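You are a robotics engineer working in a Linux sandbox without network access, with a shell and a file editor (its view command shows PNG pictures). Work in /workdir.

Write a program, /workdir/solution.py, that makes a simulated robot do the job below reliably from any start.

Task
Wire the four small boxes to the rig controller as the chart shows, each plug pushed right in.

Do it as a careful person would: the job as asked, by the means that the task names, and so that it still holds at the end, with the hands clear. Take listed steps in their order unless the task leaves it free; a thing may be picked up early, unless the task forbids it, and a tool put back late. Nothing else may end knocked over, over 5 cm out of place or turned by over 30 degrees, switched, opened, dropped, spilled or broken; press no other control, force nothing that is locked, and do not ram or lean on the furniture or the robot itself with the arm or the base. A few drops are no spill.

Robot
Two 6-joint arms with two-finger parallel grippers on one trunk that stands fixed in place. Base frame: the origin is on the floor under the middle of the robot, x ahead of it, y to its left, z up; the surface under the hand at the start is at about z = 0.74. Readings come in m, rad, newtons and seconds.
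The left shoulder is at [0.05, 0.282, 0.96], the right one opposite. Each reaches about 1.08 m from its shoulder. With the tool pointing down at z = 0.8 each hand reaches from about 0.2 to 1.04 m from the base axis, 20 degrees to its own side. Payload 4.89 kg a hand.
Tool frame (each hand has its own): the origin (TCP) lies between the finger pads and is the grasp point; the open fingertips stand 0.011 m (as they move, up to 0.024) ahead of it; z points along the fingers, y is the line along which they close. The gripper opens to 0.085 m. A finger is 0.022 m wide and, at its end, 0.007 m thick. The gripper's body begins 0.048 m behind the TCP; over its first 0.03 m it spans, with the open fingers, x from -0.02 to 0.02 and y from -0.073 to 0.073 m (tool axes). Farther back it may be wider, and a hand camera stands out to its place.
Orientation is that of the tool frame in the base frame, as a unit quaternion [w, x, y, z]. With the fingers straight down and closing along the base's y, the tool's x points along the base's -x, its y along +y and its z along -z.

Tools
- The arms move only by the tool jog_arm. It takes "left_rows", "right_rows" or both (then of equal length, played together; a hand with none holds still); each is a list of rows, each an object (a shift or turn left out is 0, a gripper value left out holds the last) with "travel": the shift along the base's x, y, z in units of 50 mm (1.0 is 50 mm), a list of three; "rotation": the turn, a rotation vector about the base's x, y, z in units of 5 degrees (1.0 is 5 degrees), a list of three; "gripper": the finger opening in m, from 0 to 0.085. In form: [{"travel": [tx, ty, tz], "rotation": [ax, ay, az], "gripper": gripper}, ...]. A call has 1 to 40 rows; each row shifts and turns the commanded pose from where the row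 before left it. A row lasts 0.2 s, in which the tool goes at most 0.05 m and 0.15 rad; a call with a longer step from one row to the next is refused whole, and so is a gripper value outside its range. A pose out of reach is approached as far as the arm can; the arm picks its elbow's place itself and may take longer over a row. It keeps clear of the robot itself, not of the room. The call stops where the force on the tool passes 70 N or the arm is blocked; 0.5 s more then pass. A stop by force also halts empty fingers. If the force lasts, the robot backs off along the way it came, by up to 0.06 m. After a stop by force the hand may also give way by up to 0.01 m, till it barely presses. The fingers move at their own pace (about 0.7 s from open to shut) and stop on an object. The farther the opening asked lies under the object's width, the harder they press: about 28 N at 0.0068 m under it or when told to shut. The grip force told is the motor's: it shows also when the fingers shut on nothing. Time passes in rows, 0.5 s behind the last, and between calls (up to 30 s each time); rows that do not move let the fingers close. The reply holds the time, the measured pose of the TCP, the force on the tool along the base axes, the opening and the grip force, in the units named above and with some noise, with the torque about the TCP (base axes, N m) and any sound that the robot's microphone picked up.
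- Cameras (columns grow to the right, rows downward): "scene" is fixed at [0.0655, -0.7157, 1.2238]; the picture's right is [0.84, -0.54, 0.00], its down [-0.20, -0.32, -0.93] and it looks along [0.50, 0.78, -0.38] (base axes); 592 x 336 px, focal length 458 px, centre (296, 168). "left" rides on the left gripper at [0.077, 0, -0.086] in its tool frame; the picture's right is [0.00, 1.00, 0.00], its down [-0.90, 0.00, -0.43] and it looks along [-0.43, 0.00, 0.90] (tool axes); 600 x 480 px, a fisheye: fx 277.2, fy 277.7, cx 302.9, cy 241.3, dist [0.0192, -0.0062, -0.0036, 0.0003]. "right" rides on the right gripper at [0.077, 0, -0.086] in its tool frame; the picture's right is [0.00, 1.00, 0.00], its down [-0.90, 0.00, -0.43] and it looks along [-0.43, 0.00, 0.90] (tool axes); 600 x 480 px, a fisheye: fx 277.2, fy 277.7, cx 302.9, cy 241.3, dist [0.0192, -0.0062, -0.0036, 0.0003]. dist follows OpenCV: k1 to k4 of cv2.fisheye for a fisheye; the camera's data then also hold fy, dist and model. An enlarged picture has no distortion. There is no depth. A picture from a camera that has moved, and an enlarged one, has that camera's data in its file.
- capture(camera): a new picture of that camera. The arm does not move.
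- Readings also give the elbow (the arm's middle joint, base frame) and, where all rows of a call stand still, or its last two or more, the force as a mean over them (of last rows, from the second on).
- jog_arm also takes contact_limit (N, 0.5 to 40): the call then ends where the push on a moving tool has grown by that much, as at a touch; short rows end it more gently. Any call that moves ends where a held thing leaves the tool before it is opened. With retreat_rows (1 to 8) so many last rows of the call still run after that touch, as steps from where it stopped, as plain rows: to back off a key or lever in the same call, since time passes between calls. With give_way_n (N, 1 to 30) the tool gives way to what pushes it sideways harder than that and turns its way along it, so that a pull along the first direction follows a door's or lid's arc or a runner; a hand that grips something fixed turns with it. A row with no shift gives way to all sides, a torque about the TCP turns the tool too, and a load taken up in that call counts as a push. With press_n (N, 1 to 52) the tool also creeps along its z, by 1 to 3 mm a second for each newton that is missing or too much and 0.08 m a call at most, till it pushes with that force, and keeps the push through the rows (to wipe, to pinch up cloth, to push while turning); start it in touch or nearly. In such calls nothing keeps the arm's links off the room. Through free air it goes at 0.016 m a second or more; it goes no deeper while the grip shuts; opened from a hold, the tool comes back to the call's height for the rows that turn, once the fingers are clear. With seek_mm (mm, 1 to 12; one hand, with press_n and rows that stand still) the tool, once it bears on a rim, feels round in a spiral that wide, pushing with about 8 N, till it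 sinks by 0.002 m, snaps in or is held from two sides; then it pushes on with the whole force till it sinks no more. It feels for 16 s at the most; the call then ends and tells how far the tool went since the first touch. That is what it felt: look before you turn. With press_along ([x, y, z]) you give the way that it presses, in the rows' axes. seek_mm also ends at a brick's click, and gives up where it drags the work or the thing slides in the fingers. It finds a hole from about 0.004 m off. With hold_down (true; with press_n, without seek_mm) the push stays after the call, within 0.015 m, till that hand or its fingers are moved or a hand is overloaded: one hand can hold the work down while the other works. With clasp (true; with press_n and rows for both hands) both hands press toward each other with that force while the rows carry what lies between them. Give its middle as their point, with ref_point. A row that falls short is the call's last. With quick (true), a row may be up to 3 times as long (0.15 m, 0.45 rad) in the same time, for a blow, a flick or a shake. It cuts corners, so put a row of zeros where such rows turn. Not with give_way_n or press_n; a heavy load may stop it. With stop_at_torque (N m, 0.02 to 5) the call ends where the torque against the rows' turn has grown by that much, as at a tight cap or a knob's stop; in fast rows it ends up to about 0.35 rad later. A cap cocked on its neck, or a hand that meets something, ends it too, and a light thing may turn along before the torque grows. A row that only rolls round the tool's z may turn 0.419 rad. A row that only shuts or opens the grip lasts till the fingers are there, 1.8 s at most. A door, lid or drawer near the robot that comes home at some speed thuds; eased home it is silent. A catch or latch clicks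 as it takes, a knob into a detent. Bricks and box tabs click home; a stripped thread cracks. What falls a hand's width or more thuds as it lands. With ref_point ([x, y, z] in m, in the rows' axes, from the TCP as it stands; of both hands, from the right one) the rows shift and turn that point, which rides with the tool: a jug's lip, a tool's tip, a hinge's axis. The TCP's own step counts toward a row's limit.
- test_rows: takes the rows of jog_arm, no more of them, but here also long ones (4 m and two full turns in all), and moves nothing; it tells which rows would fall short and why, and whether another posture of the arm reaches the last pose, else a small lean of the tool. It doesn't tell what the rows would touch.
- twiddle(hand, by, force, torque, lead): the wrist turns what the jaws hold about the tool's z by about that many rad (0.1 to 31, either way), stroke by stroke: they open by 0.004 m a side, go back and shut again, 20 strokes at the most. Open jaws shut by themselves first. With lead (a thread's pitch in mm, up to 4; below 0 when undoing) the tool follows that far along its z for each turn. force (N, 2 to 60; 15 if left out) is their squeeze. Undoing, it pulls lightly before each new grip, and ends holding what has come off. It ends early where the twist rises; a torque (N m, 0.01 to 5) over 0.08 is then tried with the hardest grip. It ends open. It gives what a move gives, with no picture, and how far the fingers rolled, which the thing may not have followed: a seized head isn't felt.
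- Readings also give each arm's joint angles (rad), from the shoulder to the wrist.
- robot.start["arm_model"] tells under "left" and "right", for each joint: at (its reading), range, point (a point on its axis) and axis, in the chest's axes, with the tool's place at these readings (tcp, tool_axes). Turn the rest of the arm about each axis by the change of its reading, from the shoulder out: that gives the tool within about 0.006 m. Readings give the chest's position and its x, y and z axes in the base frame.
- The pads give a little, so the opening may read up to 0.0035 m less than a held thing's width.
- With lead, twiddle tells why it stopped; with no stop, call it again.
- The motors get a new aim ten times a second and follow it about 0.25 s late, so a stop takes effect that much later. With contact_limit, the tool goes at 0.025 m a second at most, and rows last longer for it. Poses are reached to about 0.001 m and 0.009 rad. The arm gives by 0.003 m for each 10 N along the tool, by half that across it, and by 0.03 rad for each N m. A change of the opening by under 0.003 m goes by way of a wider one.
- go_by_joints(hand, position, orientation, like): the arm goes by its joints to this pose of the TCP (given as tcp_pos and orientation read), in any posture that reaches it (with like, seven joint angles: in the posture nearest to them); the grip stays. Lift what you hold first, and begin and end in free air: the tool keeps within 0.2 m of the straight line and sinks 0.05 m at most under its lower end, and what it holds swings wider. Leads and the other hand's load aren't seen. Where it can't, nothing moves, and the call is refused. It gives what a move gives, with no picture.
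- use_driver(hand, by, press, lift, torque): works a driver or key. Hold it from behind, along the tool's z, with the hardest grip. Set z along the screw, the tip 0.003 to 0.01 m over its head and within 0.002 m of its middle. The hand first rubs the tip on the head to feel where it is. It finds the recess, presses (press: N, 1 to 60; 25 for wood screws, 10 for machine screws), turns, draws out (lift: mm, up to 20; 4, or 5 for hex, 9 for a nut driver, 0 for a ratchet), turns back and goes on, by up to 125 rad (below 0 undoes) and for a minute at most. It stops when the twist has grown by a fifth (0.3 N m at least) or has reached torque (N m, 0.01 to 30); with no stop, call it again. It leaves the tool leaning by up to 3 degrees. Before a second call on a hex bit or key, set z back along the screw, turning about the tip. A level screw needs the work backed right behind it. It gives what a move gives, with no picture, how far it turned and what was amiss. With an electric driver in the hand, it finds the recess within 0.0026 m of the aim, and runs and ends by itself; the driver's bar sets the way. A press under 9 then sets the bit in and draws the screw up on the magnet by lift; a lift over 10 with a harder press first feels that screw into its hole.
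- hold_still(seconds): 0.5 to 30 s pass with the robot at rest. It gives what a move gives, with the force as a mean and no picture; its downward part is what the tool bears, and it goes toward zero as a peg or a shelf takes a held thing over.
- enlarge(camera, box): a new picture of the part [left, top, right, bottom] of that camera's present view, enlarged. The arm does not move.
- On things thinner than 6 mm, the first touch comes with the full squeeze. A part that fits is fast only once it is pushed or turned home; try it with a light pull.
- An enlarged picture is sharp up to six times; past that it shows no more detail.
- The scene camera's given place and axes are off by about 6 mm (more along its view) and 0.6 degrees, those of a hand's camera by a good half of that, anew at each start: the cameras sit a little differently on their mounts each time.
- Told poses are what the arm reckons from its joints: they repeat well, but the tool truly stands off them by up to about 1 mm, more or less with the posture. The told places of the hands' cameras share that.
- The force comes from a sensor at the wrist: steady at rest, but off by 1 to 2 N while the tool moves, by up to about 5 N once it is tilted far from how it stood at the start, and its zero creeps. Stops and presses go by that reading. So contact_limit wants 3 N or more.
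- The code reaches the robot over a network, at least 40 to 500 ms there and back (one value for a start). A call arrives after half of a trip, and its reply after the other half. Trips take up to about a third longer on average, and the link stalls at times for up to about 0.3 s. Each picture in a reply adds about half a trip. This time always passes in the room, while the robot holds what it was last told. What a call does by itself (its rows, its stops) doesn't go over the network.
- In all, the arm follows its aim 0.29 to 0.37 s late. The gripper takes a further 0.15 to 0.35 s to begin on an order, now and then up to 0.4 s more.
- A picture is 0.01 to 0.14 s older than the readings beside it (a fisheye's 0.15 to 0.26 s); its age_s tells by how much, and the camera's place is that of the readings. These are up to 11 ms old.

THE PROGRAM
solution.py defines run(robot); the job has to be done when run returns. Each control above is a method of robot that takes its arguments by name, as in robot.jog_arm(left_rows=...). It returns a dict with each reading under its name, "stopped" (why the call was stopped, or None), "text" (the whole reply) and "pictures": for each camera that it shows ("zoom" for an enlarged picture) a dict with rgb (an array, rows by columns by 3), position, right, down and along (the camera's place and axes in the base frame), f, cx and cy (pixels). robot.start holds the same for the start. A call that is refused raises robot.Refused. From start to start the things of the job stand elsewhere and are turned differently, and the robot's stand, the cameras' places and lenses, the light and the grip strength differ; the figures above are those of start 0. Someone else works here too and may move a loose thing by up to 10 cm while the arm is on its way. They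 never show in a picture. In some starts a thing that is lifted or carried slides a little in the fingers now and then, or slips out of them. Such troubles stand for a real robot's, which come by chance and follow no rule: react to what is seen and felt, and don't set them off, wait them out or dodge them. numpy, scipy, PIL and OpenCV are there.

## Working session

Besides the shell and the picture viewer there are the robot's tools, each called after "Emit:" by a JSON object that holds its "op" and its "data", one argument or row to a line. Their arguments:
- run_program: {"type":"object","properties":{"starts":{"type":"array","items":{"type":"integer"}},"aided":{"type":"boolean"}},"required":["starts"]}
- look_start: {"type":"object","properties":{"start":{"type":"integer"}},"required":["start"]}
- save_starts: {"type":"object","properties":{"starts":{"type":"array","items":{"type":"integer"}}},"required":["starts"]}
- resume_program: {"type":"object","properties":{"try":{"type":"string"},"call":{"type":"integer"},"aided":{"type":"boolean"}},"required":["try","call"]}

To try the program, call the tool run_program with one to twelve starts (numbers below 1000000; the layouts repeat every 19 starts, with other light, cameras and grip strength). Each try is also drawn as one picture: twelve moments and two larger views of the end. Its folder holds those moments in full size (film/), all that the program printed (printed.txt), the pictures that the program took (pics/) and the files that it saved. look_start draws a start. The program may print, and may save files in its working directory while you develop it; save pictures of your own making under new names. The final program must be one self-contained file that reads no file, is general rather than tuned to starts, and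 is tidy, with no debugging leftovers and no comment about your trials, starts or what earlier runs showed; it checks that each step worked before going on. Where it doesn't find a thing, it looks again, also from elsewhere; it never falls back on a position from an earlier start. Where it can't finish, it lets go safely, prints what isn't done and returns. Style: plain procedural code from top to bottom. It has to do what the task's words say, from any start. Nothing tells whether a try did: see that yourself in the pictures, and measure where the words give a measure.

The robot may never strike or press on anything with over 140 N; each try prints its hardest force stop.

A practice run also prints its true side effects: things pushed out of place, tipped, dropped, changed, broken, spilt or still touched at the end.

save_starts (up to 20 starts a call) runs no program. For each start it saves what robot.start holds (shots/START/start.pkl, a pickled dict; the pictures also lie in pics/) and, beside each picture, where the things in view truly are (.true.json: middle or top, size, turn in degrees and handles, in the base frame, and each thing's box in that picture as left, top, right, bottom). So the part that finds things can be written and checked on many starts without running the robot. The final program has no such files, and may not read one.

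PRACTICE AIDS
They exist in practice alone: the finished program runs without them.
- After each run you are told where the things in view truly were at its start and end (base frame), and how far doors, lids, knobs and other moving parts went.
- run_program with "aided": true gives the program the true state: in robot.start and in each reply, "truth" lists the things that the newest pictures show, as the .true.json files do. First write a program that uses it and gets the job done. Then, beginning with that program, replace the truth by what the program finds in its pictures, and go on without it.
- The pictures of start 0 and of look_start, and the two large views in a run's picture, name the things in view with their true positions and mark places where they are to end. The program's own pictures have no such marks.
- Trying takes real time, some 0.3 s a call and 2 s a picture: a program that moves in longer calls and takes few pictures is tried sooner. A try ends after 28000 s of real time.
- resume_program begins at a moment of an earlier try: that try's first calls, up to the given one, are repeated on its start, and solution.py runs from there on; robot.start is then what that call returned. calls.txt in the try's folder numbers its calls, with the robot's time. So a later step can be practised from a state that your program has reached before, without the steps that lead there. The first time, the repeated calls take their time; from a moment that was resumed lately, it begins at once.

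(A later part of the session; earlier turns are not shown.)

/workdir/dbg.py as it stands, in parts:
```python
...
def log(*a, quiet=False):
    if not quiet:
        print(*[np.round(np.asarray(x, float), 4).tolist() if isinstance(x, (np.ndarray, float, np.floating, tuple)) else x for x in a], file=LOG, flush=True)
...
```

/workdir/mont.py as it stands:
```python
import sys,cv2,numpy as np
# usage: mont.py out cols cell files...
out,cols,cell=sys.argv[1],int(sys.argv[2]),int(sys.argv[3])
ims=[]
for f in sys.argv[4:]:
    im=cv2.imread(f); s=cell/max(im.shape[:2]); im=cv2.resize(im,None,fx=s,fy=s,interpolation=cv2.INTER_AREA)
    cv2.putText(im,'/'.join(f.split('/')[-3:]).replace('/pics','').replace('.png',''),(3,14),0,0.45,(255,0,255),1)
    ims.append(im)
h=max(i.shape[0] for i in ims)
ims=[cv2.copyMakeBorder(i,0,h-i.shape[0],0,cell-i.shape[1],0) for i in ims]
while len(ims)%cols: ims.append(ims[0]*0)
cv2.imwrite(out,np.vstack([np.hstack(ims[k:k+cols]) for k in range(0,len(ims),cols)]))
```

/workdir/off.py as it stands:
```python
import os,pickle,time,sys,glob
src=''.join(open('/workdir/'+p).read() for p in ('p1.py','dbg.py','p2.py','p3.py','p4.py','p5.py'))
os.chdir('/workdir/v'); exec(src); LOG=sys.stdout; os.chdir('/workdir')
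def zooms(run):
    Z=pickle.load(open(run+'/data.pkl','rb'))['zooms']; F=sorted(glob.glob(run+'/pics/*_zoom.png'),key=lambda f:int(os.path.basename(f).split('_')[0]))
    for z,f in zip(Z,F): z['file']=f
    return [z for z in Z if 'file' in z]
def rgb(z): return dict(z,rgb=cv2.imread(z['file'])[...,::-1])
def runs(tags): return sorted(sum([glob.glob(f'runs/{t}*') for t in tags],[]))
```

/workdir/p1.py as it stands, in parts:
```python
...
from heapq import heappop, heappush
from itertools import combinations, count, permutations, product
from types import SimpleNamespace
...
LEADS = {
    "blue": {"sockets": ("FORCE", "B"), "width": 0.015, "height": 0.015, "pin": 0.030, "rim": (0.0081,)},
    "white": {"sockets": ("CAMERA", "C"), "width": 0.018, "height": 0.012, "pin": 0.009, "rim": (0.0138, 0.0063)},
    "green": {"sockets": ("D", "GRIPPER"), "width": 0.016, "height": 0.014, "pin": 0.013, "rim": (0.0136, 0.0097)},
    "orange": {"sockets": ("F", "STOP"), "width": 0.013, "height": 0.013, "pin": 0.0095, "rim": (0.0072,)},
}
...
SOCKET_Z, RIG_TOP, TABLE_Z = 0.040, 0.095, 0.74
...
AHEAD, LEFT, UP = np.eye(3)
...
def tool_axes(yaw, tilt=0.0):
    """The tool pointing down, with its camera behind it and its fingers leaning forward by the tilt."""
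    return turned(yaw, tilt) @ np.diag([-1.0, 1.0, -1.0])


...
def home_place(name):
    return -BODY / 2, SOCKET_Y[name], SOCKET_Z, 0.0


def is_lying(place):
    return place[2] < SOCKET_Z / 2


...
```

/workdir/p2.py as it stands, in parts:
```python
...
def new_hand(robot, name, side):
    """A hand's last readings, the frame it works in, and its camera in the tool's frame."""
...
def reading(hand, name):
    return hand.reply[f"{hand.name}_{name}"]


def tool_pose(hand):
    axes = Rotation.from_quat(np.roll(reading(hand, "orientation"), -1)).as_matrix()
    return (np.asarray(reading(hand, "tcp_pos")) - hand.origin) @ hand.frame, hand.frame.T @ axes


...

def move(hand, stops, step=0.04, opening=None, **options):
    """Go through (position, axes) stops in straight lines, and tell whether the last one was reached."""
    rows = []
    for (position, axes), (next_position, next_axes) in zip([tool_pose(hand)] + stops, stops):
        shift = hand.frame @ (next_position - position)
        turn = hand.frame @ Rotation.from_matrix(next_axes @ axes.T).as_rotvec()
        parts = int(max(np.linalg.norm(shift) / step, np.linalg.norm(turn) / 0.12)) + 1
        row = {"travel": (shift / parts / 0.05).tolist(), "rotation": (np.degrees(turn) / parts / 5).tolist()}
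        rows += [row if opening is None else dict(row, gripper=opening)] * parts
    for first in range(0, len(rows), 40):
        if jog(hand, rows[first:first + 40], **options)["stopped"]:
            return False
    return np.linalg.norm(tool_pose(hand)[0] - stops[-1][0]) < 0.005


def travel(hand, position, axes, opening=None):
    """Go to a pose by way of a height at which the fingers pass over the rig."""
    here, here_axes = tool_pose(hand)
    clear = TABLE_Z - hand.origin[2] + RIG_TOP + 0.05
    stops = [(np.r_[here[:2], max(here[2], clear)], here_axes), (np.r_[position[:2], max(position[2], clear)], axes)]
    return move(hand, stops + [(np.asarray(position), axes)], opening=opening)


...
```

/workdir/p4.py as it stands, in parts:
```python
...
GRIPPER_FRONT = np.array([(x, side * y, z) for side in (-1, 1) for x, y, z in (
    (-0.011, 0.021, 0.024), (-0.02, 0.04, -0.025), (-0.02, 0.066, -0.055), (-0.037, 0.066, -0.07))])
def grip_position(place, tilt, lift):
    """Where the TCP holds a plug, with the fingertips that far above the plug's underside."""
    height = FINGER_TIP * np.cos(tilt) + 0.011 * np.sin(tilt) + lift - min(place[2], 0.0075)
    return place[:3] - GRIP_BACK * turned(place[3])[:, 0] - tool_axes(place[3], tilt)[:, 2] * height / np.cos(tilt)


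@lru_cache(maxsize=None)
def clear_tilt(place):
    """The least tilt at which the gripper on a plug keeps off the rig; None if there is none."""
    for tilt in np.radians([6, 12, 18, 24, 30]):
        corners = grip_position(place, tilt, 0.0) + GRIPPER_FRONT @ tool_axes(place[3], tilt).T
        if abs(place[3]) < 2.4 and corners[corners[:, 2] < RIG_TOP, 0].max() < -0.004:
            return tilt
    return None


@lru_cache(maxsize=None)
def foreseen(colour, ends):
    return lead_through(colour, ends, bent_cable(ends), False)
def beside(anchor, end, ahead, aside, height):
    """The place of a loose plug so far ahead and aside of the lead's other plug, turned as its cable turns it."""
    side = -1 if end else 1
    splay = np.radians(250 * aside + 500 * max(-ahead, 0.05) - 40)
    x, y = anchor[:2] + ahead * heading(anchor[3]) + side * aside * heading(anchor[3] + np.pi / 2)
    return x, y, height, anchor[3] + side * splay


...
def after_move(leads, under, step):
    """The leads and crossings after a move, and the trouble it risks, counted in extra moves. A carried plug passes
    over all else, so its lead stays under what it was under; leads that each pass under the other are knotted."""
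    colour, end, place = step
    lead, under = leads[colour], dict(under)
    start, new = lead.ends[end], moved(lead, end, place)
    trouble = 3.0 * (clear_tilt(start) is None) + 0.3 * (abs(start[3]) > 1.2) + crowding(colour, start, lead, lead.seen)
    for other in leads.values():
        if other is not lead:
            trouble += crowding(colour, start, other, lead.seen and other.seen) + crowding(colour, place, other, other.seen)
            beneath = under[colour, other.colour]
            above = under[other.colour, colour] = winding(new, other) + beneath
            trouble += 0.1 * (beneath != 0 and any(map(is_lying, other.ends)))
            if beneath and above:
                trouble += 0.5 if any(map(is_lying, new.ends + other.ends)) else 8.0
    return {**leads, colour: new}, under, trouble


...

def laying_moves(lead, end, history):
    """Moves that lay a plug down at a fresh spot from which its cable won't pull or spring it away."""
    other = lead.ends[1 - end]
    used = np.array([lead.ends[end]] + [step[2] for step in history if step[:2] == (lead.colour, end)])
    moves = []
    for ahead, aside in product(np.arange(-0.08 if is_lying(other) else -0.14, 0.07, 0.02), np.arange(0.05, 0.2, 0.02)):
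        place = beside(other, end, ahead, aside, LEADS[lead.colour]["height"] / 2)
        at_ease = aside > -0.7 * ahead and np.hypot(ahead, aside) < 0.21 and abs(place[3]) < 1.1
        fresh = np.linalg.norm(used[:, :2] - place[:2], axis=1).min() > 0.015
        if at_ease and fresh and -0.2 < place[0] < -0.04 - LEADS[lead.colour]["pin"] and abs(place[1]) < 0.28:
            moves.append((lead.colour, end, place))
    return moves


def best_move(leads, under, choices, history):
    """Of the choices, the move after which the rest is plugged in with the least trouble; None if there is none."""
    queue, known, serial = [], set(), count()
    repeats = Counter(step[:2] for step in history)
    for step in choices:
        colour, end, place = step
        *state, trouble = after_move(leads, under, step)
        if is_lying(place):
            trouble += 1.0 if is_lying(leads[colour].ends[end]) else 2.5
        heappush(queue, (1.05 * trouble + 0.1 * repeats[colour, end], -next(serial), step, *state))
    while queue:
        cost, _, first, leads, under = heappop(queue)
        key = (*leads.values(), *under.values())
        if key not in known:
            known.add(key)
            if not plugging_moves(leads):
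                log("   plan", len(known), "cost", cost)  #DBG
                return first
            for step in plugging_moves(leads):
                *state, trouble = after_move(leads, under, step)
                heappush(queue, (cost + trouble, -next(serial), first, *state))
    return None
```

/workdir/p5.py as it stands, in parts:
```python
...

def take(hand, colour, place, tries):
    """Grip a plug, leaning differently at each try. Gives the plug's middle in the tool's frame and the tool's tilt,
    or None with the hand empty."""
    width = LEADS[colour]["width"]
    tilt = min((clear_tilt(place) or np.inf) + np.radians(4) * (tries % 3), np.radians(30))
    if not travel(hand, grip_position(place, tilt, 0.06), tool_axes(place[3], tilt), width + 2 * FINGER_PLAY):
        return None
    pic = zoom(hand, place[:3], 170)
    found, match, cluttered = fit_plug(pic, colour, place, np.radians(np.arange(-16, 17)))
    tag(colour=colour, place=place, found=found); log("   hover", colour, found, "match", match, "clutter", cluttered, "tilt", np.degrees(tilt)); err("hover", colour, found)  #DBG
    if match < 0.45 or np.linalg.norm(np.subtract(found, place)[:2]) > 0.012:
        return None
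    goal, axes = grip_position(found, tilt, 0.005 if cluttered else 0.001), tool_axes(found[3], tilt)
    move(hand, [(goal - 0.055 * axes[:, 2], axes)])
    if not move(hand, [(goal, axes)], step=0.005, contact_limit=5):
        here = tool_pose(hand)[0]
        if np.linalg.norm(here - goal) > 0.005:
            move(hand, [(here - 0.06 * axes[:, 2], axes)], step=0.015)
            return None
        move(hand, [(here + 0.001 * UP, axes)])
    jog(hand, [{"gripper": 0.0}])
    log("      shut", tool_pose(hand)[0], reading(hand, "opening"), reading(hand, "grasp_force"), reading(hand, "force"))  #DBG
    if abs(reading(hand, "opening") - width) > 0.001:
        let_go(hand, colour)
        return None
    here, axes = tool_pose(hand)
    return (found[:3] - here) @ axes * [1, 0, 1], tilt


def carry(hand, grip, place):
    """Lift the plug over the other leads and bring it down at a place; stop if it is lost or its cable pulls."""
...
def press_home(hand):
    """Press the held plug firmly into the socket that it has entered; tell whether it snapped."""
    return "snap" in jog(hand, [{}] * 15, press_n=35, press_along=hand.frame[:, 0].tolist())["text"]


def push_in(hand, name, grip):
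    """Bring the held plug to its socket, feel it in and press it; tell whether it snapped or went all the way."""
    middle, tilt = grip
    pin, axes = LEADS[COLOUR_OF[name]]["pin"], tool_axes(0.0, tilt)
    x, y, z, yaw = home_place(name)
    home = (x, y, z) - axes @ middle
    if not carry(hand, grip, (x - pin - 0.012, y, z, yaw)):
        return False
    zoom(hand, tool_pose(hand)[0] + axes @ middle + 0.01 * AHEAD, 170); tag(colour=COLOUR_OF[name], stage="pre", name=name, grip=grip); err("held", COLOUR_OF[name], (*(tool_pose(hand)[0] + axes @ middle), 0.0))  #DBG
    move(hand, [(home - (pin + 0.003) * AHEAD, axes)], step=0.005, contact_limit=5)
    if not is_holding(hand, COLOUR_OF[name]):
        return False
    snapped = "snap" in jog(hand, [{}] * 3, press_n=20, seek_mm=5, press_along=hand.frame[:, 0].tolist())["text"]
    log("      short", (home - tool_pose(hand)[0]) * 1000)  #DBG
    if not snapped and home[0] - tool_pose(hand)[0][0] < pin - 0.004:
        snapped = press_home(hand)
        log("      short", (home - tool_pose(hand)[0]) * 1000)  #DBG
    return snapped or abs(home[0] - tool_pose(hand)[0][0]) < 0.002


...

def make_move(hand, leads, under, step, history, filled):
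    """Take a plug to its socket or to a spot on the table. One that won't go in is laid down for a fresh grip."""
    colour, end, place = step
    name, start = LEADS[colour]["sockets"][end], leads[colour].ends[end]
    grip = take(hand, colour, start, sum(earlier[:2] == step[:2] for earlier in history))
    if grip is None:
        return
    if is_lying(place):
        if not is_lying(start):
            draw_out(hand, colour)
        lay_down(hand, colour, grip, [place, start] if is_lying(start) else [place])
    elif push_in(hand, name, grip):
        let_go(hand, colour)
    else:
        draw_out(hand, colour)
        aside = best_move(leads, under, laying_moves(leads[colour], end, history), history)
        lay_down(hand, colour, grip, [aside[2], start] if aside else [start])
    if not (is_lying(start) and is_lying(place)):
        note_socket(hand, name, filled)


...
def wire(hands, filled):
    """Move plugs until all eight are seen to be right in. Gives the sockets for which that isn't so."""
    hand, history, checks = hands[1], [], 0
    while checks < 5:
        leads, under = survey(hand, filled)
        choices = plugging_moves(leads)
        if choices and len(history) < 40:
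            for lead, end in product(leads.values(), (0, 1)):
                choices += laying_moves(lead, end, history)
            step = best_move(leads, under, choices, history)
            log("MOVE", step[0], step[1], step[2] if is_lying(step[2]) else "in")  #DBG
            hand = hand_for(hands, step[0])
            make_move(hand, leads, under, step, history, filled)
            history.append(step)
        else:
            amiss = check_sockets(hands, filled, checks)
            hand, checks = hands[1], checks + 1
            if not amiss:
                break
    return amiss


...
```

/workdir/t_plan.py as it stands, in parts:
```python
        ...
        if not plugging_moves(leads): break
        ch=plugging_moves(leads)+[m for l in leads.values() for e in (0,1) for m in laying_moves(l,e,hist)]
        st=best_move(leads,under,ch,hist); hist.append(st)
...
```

Emit:
{"op": "run_program", "data": {
  "starts": [6],
  "aided": true
}}

```text
start 6: the program ran to its end; ended at 39 s after 528 calls; force stops 0; side effects: none; picture: runs/010_start6/film.png
truly, at the start (base frame, m): blue lead middle [0.299, 0.297, 0.743]; blue plug middle [0.396, 0.36, 0.747], turned -78.0 degrees; blue plug middle [0.414, 0.278, 0.747], turned -78.0 degrees; white lead middle [0.325, 0.18, 0.743]; white plug middle [0.43, 0.163, 0.746], turned -123.0 degrees; white plug middle [0.385, 0.092, 0.746], turned -123.0 degrees; green lead middle [0.262, -0.046, 0.743]; green plug middle [0.367, -0.066, 0.747], turned -78.0 degrees; green plug middle [0.35, 0.016, 0.747], turned -78.0 degrees; orange lead middle [0.299, -0.182, 0.743]; orange plug middle [0.4, -0.216, 0.746], turned -85.0 degrees; orange plug middle [0.393, -0.132, 0.746], turned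 -85.0 degrees; wiring chart middle [0.767, 0.108, 0.873], turned -93.0 degrees; door lever middle [0.922, 0.611, 1.021], turned to -0.0 degrees (shut 0.0, open 40.0); diffuser ring middle [0.398, -0.35, 0.746], turned -90.0 degrees
truly, at the end (base frame, m): blue lead middle [0.299, 0.297, 0.743]; blue plug middle [0.396, 0.36, 0.747], turned -78.0 degrees; blue plug middle [0.414, 0.278, 0.747], turned -78.0 degrees; white lead middle [0.325, 0.18, 0.743]; white plug middle [0.43, 0.163, 0.746], turned -123.0 degrees; white plug middle [0.385, 0.092, 0.746], turned -123.0 degrees; green lead middle [0.262, -0.046, 0.743]; green plug middle [0.367, -0.066, 0.747], turned -78.0 degrees; green plug middle [0.35, 0.016, 0.747], turned -78.0 degrees; orange lead middle [0.299, -0.182, 0.743]; orange plug middle [0.4, -0.216, 0.746], turned -85.0 degrees; orange plug middle [0.393, -0.132, 0.746], turned -85.0 degrees; sensor barrel middle [0.398, -0.43, 0.761], turned -90.0 degrees; red light board middle [0.292, -0.448, 0.76], turned -90.0 degrees; sensor leaflet middle [0.617, -0.55, 0.873], turned -90.0 degrees; diffuser ring middle [0.398, -0.35, 0.746], turned -90.0 degrees
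truly, parts that move: door lever turns from 0 (shut) to 40 (open) degrees: -0 at the start, -0 to -0 on the way, -0 at the end
```

```bash
cd /workdir && cat runs/010_start6/log.txt | cut -c1-600
```

```text
TEXT 0.36 -0.05 -60 0 every row is in reach
TEXT 0.22 -0.05 -60 0 left hand would fall short: row 2 (row 2: the arm would meet the robot's body; short by 0.004 m and 0.0 rad; no clear posture reaches the last pose from here; it does with the tool turned by [-0.14, 0.227, 0.0] rad about the base axes)
yaw -60 tilt 0  0.24 0.24 0.24 0.28 0.34 0.34
TEXT 0.22 -0.05 -60 6 left hand would fall short: row 2 (row 2: the arm would meet the robot's body; short by 0.006 m and 0.0 rad; no clear posture reaches the last pose from here; it does with the tool turned by [-0.122, 0.227, -0.035] rad about the base axes)
yaw -60 tilt 6  0.24 0.24 0.24 0.32 0.36 0.36
yaw -60 tilt 14  0.24 0.24 0.28 0.36 --- 0.36
yaw -30 tilt 0  0.22 0.22 0.22 0.28 0.34 0.34
yaw -30 tilt 6  0.22 0.22 0.22 0.32 0.36 0.36
yaw -30 tilt 14  0.22 0.22 0.26 0.36 --- ---
yaw 0 tilt 0  0.18 0.18 0.18 0.28 0.34 0.34
yaw 0 tilt 6  0.18 0.18 0.18 0.32 0.36 0.36
TEXT 0.36 0.45 0 14 left hand would fall short: row 2 (row 2: the arm would meet the robot's body; short by 0.087 m and 0.0 rad; another posture of the arm reaches the last pose)
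yaw 0 tilt 14  0.20 0.20 0.20 0.36 --- ---
TEXT 0.26 0.25 30 0 left hand would fall short: row 2 (row 2: the arm would meet the robot's body; short by 0.035 m and 0.0 rad; no clear posture reaches the last pose from here; it does with the tool turned by [-0.227, -0.14, 0.0] rad about the base axes)
yaw 30 tilt 0  0.22 0.22 0.22 0.28 0.34 0.34
TEXT 0.28 0.25 30 6 left hand would fall short: row 2 (row 2: the arm would meet the robot's body; short by 0.019 m and 0.0 rad; no clear posture reaches the last pose from here; it does with the tool turned by [-0.227, -0.122, -0.035] rad about the base axes)
yaw 30 tilt 6  0.22 0.22 0.22 0.30 0.36 0.36
TEXT 0.2 -0.05 30 14 left hand would fall short: row 2 (row 2: the arm would meet the robot's body; short by 0.02 m and 0.0 rad; no clear posture reaches the last pose from here; it does with the tool turned by [0.07, 0.244, 0.052] rad about the base axes)
yaw 30 tilt 14  0.22 0.22 0.22 0.32 --- ---
yaw 60 tilt 0  0.24 0.24 0.24 0.28 0.34 0.34
yaw 60 tilt 6  0.24 0.24 0.24 0.28 0.34 0.36
yaw 60 tilt 14  0.24 0.24 0.24 0.26 0.36 ---
```

```bash
cd /workdir
cat p1.py dbg.py p2.py > solution.py; cat >> solution.py <<'EOF'


def run(robot):
    hands = [new_hand(robot, "left", 1), new_hand(robot, "right", -1)]
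    shown = set()
    for spot in ((0.42, 0.45, 1.02), (0.40, 0.62, 1.10)):
        for hand in hands:
            travel(hand, [spot[0], spot[1] * hand.side, spot[2]], tool_axes(0.0))
        log("parked", tool_pose(hands[0])[0], reading(hands[0], "elbow"))
        hand = hands[1]
        for yaw in (-80, -40, 0, 40, 80):
            for tilt in (6, 14):
                line = ""
                for y in (0.15, 0.25, 0.35, 0.45):
                    line += " |"
                    for x in (0.22, 0.28, 0.34, 0.45, 0.6):
                        rows = []
                        stops = [(np.array([x, y, 0.885]), tool_axes(np.radians(yaw), np.radians(tilt))), (np.array([x, y, 0.766]), tool_axes(np.radians(yaw), np.radians(tilt)))]
                        for (p, a), (q, b) in zip([tool_pose(hand)] + stops, stops):
                            rows.append({"travel": ((q - p) / 0.05).tolist(), "rotation": (np.degrees(Rotation.from_matrix(b @ a.T).as_rotvec()) / 5).tolist()})
                        t = robot.test_rows(right_rows=rows)["text"]
                        key = "".join(c for c in t if not c.isdigit())[:90]
                        if key not in shown and len(shown) < 8:
                            shown.add(key); log("TEXT", x, y, yaw, tilt, t[:300])
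                        line += "-" if "short" in t else "o"
                log("yaw", yaw, "tilt", tilt, line)
EOF
python mont.py v/a.png 2 800 runs/009_start6/pics/000_scene.png runs/009_start12/pics/000_scene.png; ls runs/009_start6/film
```

```text
00_0s.png
01_24s.png
02_48s.png
03_73s.png
04_102s.png
05_137s.png
06_163s.png
07_219s.png
08_277s.png
09_353s.png
10_445s.png
11_545s.png
```

Emit:
{"op": "run_program", "data": {
  "starts": [6],
  "aided": true
}}

```text
start 6: the program ran to its end; ended at 33 s after 404 calls; force stops 0; side effects: none; picture: runs/011_start6/film.png
truly, at the start (base frame, m): blue lead middle [0.299, 0.297, 0.743]; blue plug middle [0.396, 0.36, 0.747], turned -78.0 degrees; blue plug middle [0.414, 0.278, 0.747], turned -78.0 degrees; white lead middle [0.325, 0.18, 0.743]; white plug middle [0.43, 0.163, 0.746], turned -123.0 degrees; white plug middle [0.385, 0.092, 0.746], turned -123.0 degrees; green lead middle [0.262, -0.046, 0.743]; green plug middle [0.367, -0.066, 0.747], turned -78.0 degrees; green plug middle [0.35, 0.016, 0.747], turned -78.0 degrees; orange lead middle [0.299, -0.182, 0.743]; orange plug middle [0.4, -0.216, 0.746], turned -85.0 degrees; orange plug middle [0.393, -0.132, 0.746], turned -85.0 degrees; wiring chart middle [0.767, 0.108, 0.873], turned -93.0 degrees; door lever middle [0.922, 0.611, 1.021], turned to -0.0 degrees (shut 0.0, open 40.0); diffuser ring middle [0.398, -0.35, 0.746], turned -90.0 degrees
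truly, at the end (base frame, m): blue lead middle [0.299, 0.297, 0.743]; blue plug middle [0.396, 0.36, 0.747], turned -78.0 degrees; blue plug middle [0.414, 0.278, 0.747], turned -78.0 degrees; white lead middle [0.325, 0.18, 0.743]; white plug middle [0.43, 0.163, 0.746], turned -123.0 degrees; white plug middle [0.385, 0.092, 0.746], turned -123.0 degrees; green lead middle [0.262, -0.046, 0.743]; green plug middle [0.367, -0.066, 0.747], turned -78.0 degrees; green plug middle [0.35, 0.016, 0.747], turned -78.0 degrees; orange lead middle [0.299, -0.182, 0.743]; orange plug middle [0.4, -0.216, 0.746], turned -85.0 degrees; orange plug middle [0.393, -0.132, 0.746], turned -85.0 degrees; sensor leaflet middle [0.617, -0.55, 0.873], turned -90.0 degrees; clear window middle [0.293, -0.665, 0.746], turned -90.0 degrees; camera module middle [0.283, -0.525, 0.751], turned -85.0 degrees; sensor barrel middle [0.398, -0.43, 0.761], turned -90.0 degrees
truly, parts that move: door lever turns from 0 (shut) to 40 (open) degrees: -0 at the start, -0 to -0 on the way, -0 at the end
```

```bash
cd /workdir && cat runs/011_start6/log.txt | cut -c1-400
```

```text
parked [0.42, 0.4493, 1.0196] [-0.0659, 0.3489, 1.3599]
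TEXT 0.22 0.15 -80 6 right hand would fall short: row 2 (row 2: the arm would meet the other arm; short by 0.117 m and 0.0 rad; no clear posture reaches the last pose from here; it does with the tool turned by [-0.052, 0.262, -0.035] rad about the base axes)
TEXT 0.28 0.15 -80 6 every row is in reach
TEXT 0.22 0.25 -80 6 right hand would fall short: row 1, 2 (row 1: the arm would meet the other arm; short by 0.072 m and 0.14 rad; no clear posture reaches the last pose from here; it does with the tool turned by [-0.052, 0.262, -0.035] rad about the base axes)
TEXT 0.6 0.35 -80 6 right hand would fall short: row 1, 2 (row 1: joint 3 at its end (1 is at the shoulder); short by 0.054 m and 0.087 rad; no clear posture reaches the last pose from here; it does with the tool turned by [0.436, -0.297, 0.035] rad about the base axes)
yaw -80 tilt 6  |-oooo |-oooo |-oo-- |-----
yaw -80 tilt 14  |-oooo |-oooo |----- |-----
yaw -40 tilt 6  |-oooo |--ooo |--o-- |-----
yaw -40 tilt 14  |-oooo |--ooo |--o-- |-----
yaw 0 tilt 6  |ooooo |--ooo |--o-- |-----
yaw 0 tilt 14  |ooooo |--ooo |--o-o |-----
TEXT 0.6 0.35 40 6 right hand would fall short: row 1 (row 1: joint 3 at its end (1 is at the shoulder); short by 0.004 m and 0.0 rad; another posture of the arm reaches the last pose)
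yaw 40 tilt 6  |ooooo |-oooo |--o-- |-----
TEXT 0.22 0.15 40 14 right hand would fall short: row 2 (row 2: the arm would meet the robot's body; short by 0.005 m and 0.0 rad; no clear posture reaches the last pose from here; it does with the tool turned by [-0.175, 0.192, 0.0] rad about the base axes)
yaw 40 tilt 14  |-oooo |-oooo |--ooo |-----
yaw 80 tilt 6  |-oooo |-oooo |-ooo- |-----
yaw 80 tilt 14  |-oooo |-oooo |-oooo |--o--
parked [0.3999, 0.6202, 1.1005] [-0.0111, 0.3231, 1.368]
yaw -80 tilt 6  |-oooo |-oooo |--oo- |-----
yaw -80 tilt 14  |-oooo |--ooo |----- |-----
yaw -40 tilt 6  |ooooo |--ooo |---o- |-----
yaw -40 tilt 14  |-oooo |---oo |---o- |-----
yaw 0 tilt 6  |ooooo |--ooo |---o- |-----
yaw 0 tilt 14  |ooooo |--ooo |---oo |-----
yaw 40 tilt 6  |ooooo |--ooo |--oo- |-----
yaw 40 tilt 14  |-oooo |--ooo |--ooo |---o-
yaw 80 tilt 6  |-oooo |--ooo |--oo- |-----
yaw 80 tilt 14  |-oooo |-oooo |--ooo |---o-
```

View /workdir/runs/009_start6/film.png

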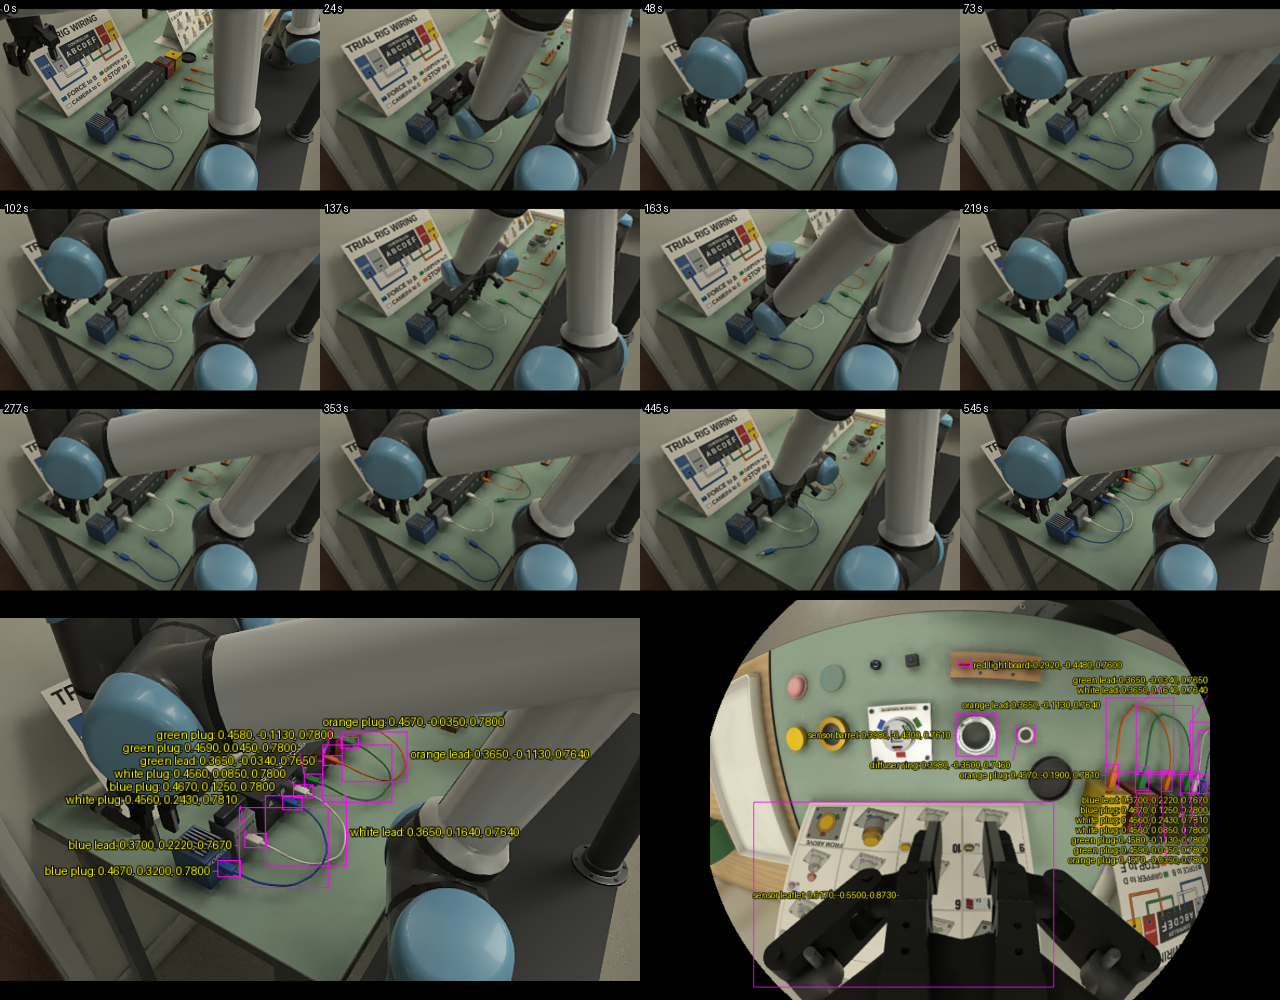

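```bash
cd /workdir && python - <<'EOF'
s=open('p2.py').read()
s=s.replace('''def move(hand, stops, step=0.04, opening=None, **options):
    """Go through (position, axes) stops in straight lines, and tell whether the last one was reached."""
    rows = []
''','''def rows_through(hand, stops, step=0.04, opening=None):
    """Rows that lead through (position, axes) stops in straight lines."""
    rows = []
''')
s=s.replace('''        rows += [row if opening is None else dict(row, gripper=opening)] * parts
''','''        rows += [row if opening is None else dict(row, gripper=opening)] * parts
    return rows


def move(hand, stops, step=0.04, opening=None, **options):
    """Go through the stops, and tell whether the last one was reached."""
    rows = rows_through(hand, stops, step, opening)
''')
open('p2.py','w').write(s)

s=open('p4.py').read()
a=s.index('@lru_cache(maxsize=None)\ndef clear_tilt'); b=s.index('@lru_cache(maxsize=None)\ndef foreseen')
s=s[:a]+'''@lru_cache(maxsize=None)
def clear_tilts(place):
    """The tilts at which the gripper on a plug keeps off the rig, the best first."""
    tilts = []
    for tilt in np.radians([6, 10, 14, 19, 24, 30, 0, -8, -16, -24]):
        corners = grip_position(place, tilt, 0.0) + GRIPPER_FRONT @ tool_axes(place[3], tilt).T
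        if abs(place[3]) < 2.4 and corners[corners[:, 2] < RIG_TOP, 0].max() < -0.004:
            tilts.append(tilt)
    return tilts


'''+s[b:]
s=s.replace("3.0 * (clear_tilt(start) is None)","3.0 * (not clear_tilts(start))")
a=s.index('def laying_moves'); b=s.index('def best_move')
s=s[:a]+'''def laying_moves(lead, end, history, origin):
    """Moves that lay a plug down at a fresh spot from which its cable won't pull or spring it away. The spot is
    not so close before a shoulder that the arm would meet the trunk."""
    other = lead.ends[1 - end]
    used = np.array([lead.ends[end]] + [step[2] for step in history if step[:2] == (lead.colour, end)])
    moves = []
    for ahead, aside in product(np.arange(-0.08 if is_lying(other) else -0.14, 0.07, 0.02), np.arange(0.05, 0.2, 0.02)):
        x, y, _, yaw = place = beside(other, end, ahead, aside, LEADS[lead.colour]["height"] / 2)
        at_ease = aside > -0.7 * ahead and np.hypot(ahead, aside) < 0.21 and abs(yaw) < 1.1
        fresh = np.linalg.norm(used[:, :2] - (x, y), axis=1).min() > 0.015
        nearest = max(np.interp(abs(origin[1] + y), [0.15, 0.25, 0.33], [0.26, 0.33, 0.37]) - origin[0], -0.2)
        if at_ease and fresh and nearest < x < -0.04 - LEADS[lead.colour]["pin"] and abs(y) < 0.28:
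            moves.append((lead.colour, end, place))
    return moves


'''+s[b:]
open('p4.py','w').write(s)

s=open('p5.py').read()
a=s.index('def take('); b=s.index('    if not travel(hand, grip_position')
s=s[:a]+'''def reaches(hand, place, tilt):
    goal, axes = grip_position(place, tilt, 0.0) - 0.004 * AHEAD, tool_axes(place[3], tilt)
    rows = rows_through(hand, [(goal - 0.06 * axes[:, 2], axes), (goal, axes)], step=0.1)
    return "short" not in hand.robot.test_rows(**{f"{hand.name}_rows": rows})["text"]


def take(hand, colour, place, tries):
    """Grip a plug, leaning differently at each try. Gives the plug's middle in the tool's frame and the tool's tilt,
    or None with the hand empty."""
    tilts = list(islice((tilt for tilt in clear_tilts(place) if reaches(hand, place, tilt)), 1 + tries % 3))
    log("   TILTS", np.degrees(tilts), quiet=tilts[:1] == clear_tilts(place)[:1] != [])  #DBG
    if not tilts:
        return None
    width, tilt = LEADS[colour]["width"], tilts[-1]
'''+s[b:]
s=s.replace("match < 0.45 or","match < 0.4 or")
s=s.replace("if not carry(hand, grip, (x - pin - 0.012, y, z, yaw)):","if tilt not in clear_tilts(home_place(name)) or not carry(hand, grip, (x - pin - 0.012, y, z, yaw)):")
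s=s.replace("    if not snapped and home[0] - tool_pose(hand)[0][0] < pin - 0.004:\n        snapped = press_home(hand)","    if snapped or home[0] - tool_pose(hand)[0][0] < pin - 0.004:\n        snapped |= press_home(hand)")
s=s.replace("laying_moves(leads[colour], end, history)","laying_moves(leads[colour], end, history, hand.origin)").replace("laying_moves(lead, end, history)","laying_moves(lead, end, history, hand.origin)")
s=s.replace("""            make_move(hand, leads, under, step, history, filled)
""","""            make_move(hand, leads, under, step, history, filled)
""")
open('p5.py','w').write(s)
s=open('p1.py').read()
s=s.replace("count, permutations","count, islice, permutations")
open('p1.py','w').write(s)
s=open('t_plan.py').read()
s=s.replace("laying_moves(l,e,hist)","laying_moves(l,e,hist,rig)")
open('t_plan.py','w').write(s)
EOF
python build.py; python - <<'EOF'
exec(open('/workdir/off.py').read())
print(np.degrees(clear_tilts(home_place('B'))), np.degrees(clear_tilts((-0.12,0.2,0.007,0.5))), np.degrees(clear_tilts((-0.04,0.2,0.007,0.7))))
# did anything move by itself?
for r in runs(['008','009']):
    Z=[z for z in zooms(r) if z['who']=='survey']
    L=[l for l in open(r+'/log.txt') if l.startswith(('MOVE','survey'))]
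    prev=None;mv=None;k=0
    for l in L:
        if l.startswith('MOVE'): mv=l.split()[1]; continue
        T=[t for z in Z[2*k:2*k+2] for t in z['truth']]; k+=1
        if prev:
            for t in T:
                d=[np.linalg.norm(t[1][:3]-p[1][:3]) for p in prev if p[0]==t[0]]
                if t[0]!=mv and d and min(d)>0.025: print(r,k-1,'moved',mv,'->',t[0],round(min(d)*1000))
        prev=T
EOF
```

```text
938 lines
[ 6. 10. 14. 19. 24. 30.] [  6.  10.  14.  19.  24.  30.   0.  -8. -16. -24.] [19. 24. 30.]
runs/008_start0 8 moved white -> blue 31
runs/008_start0 8 moved white -> blue 31
runs/008_start1 1 moved orange -> green 34
runs/008_start1 1 moved orange -> green 34
runs/008_start1 8 moved white -> blue 53
runs/008_start1 8 moved white -> blue 53
runs/008_start1 19 moved green -> orange 44
runs/008_start1 19 moved green -> orange 44
runs/008_start12 19 moved green -> orange 31
runs/008_start12 19 moved green -> orange 31
runs/008_start15 5 moved white -> blue 69
runs/008_start15 5 moved white -> blue 69
runs/008_start15 9 moved blue -> white 54
runs/008_start15 9 moved blue -> white 54
runs/008_start5 11 moved white -> green 104
runs/008_start5 11 moved white -> green 104
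```

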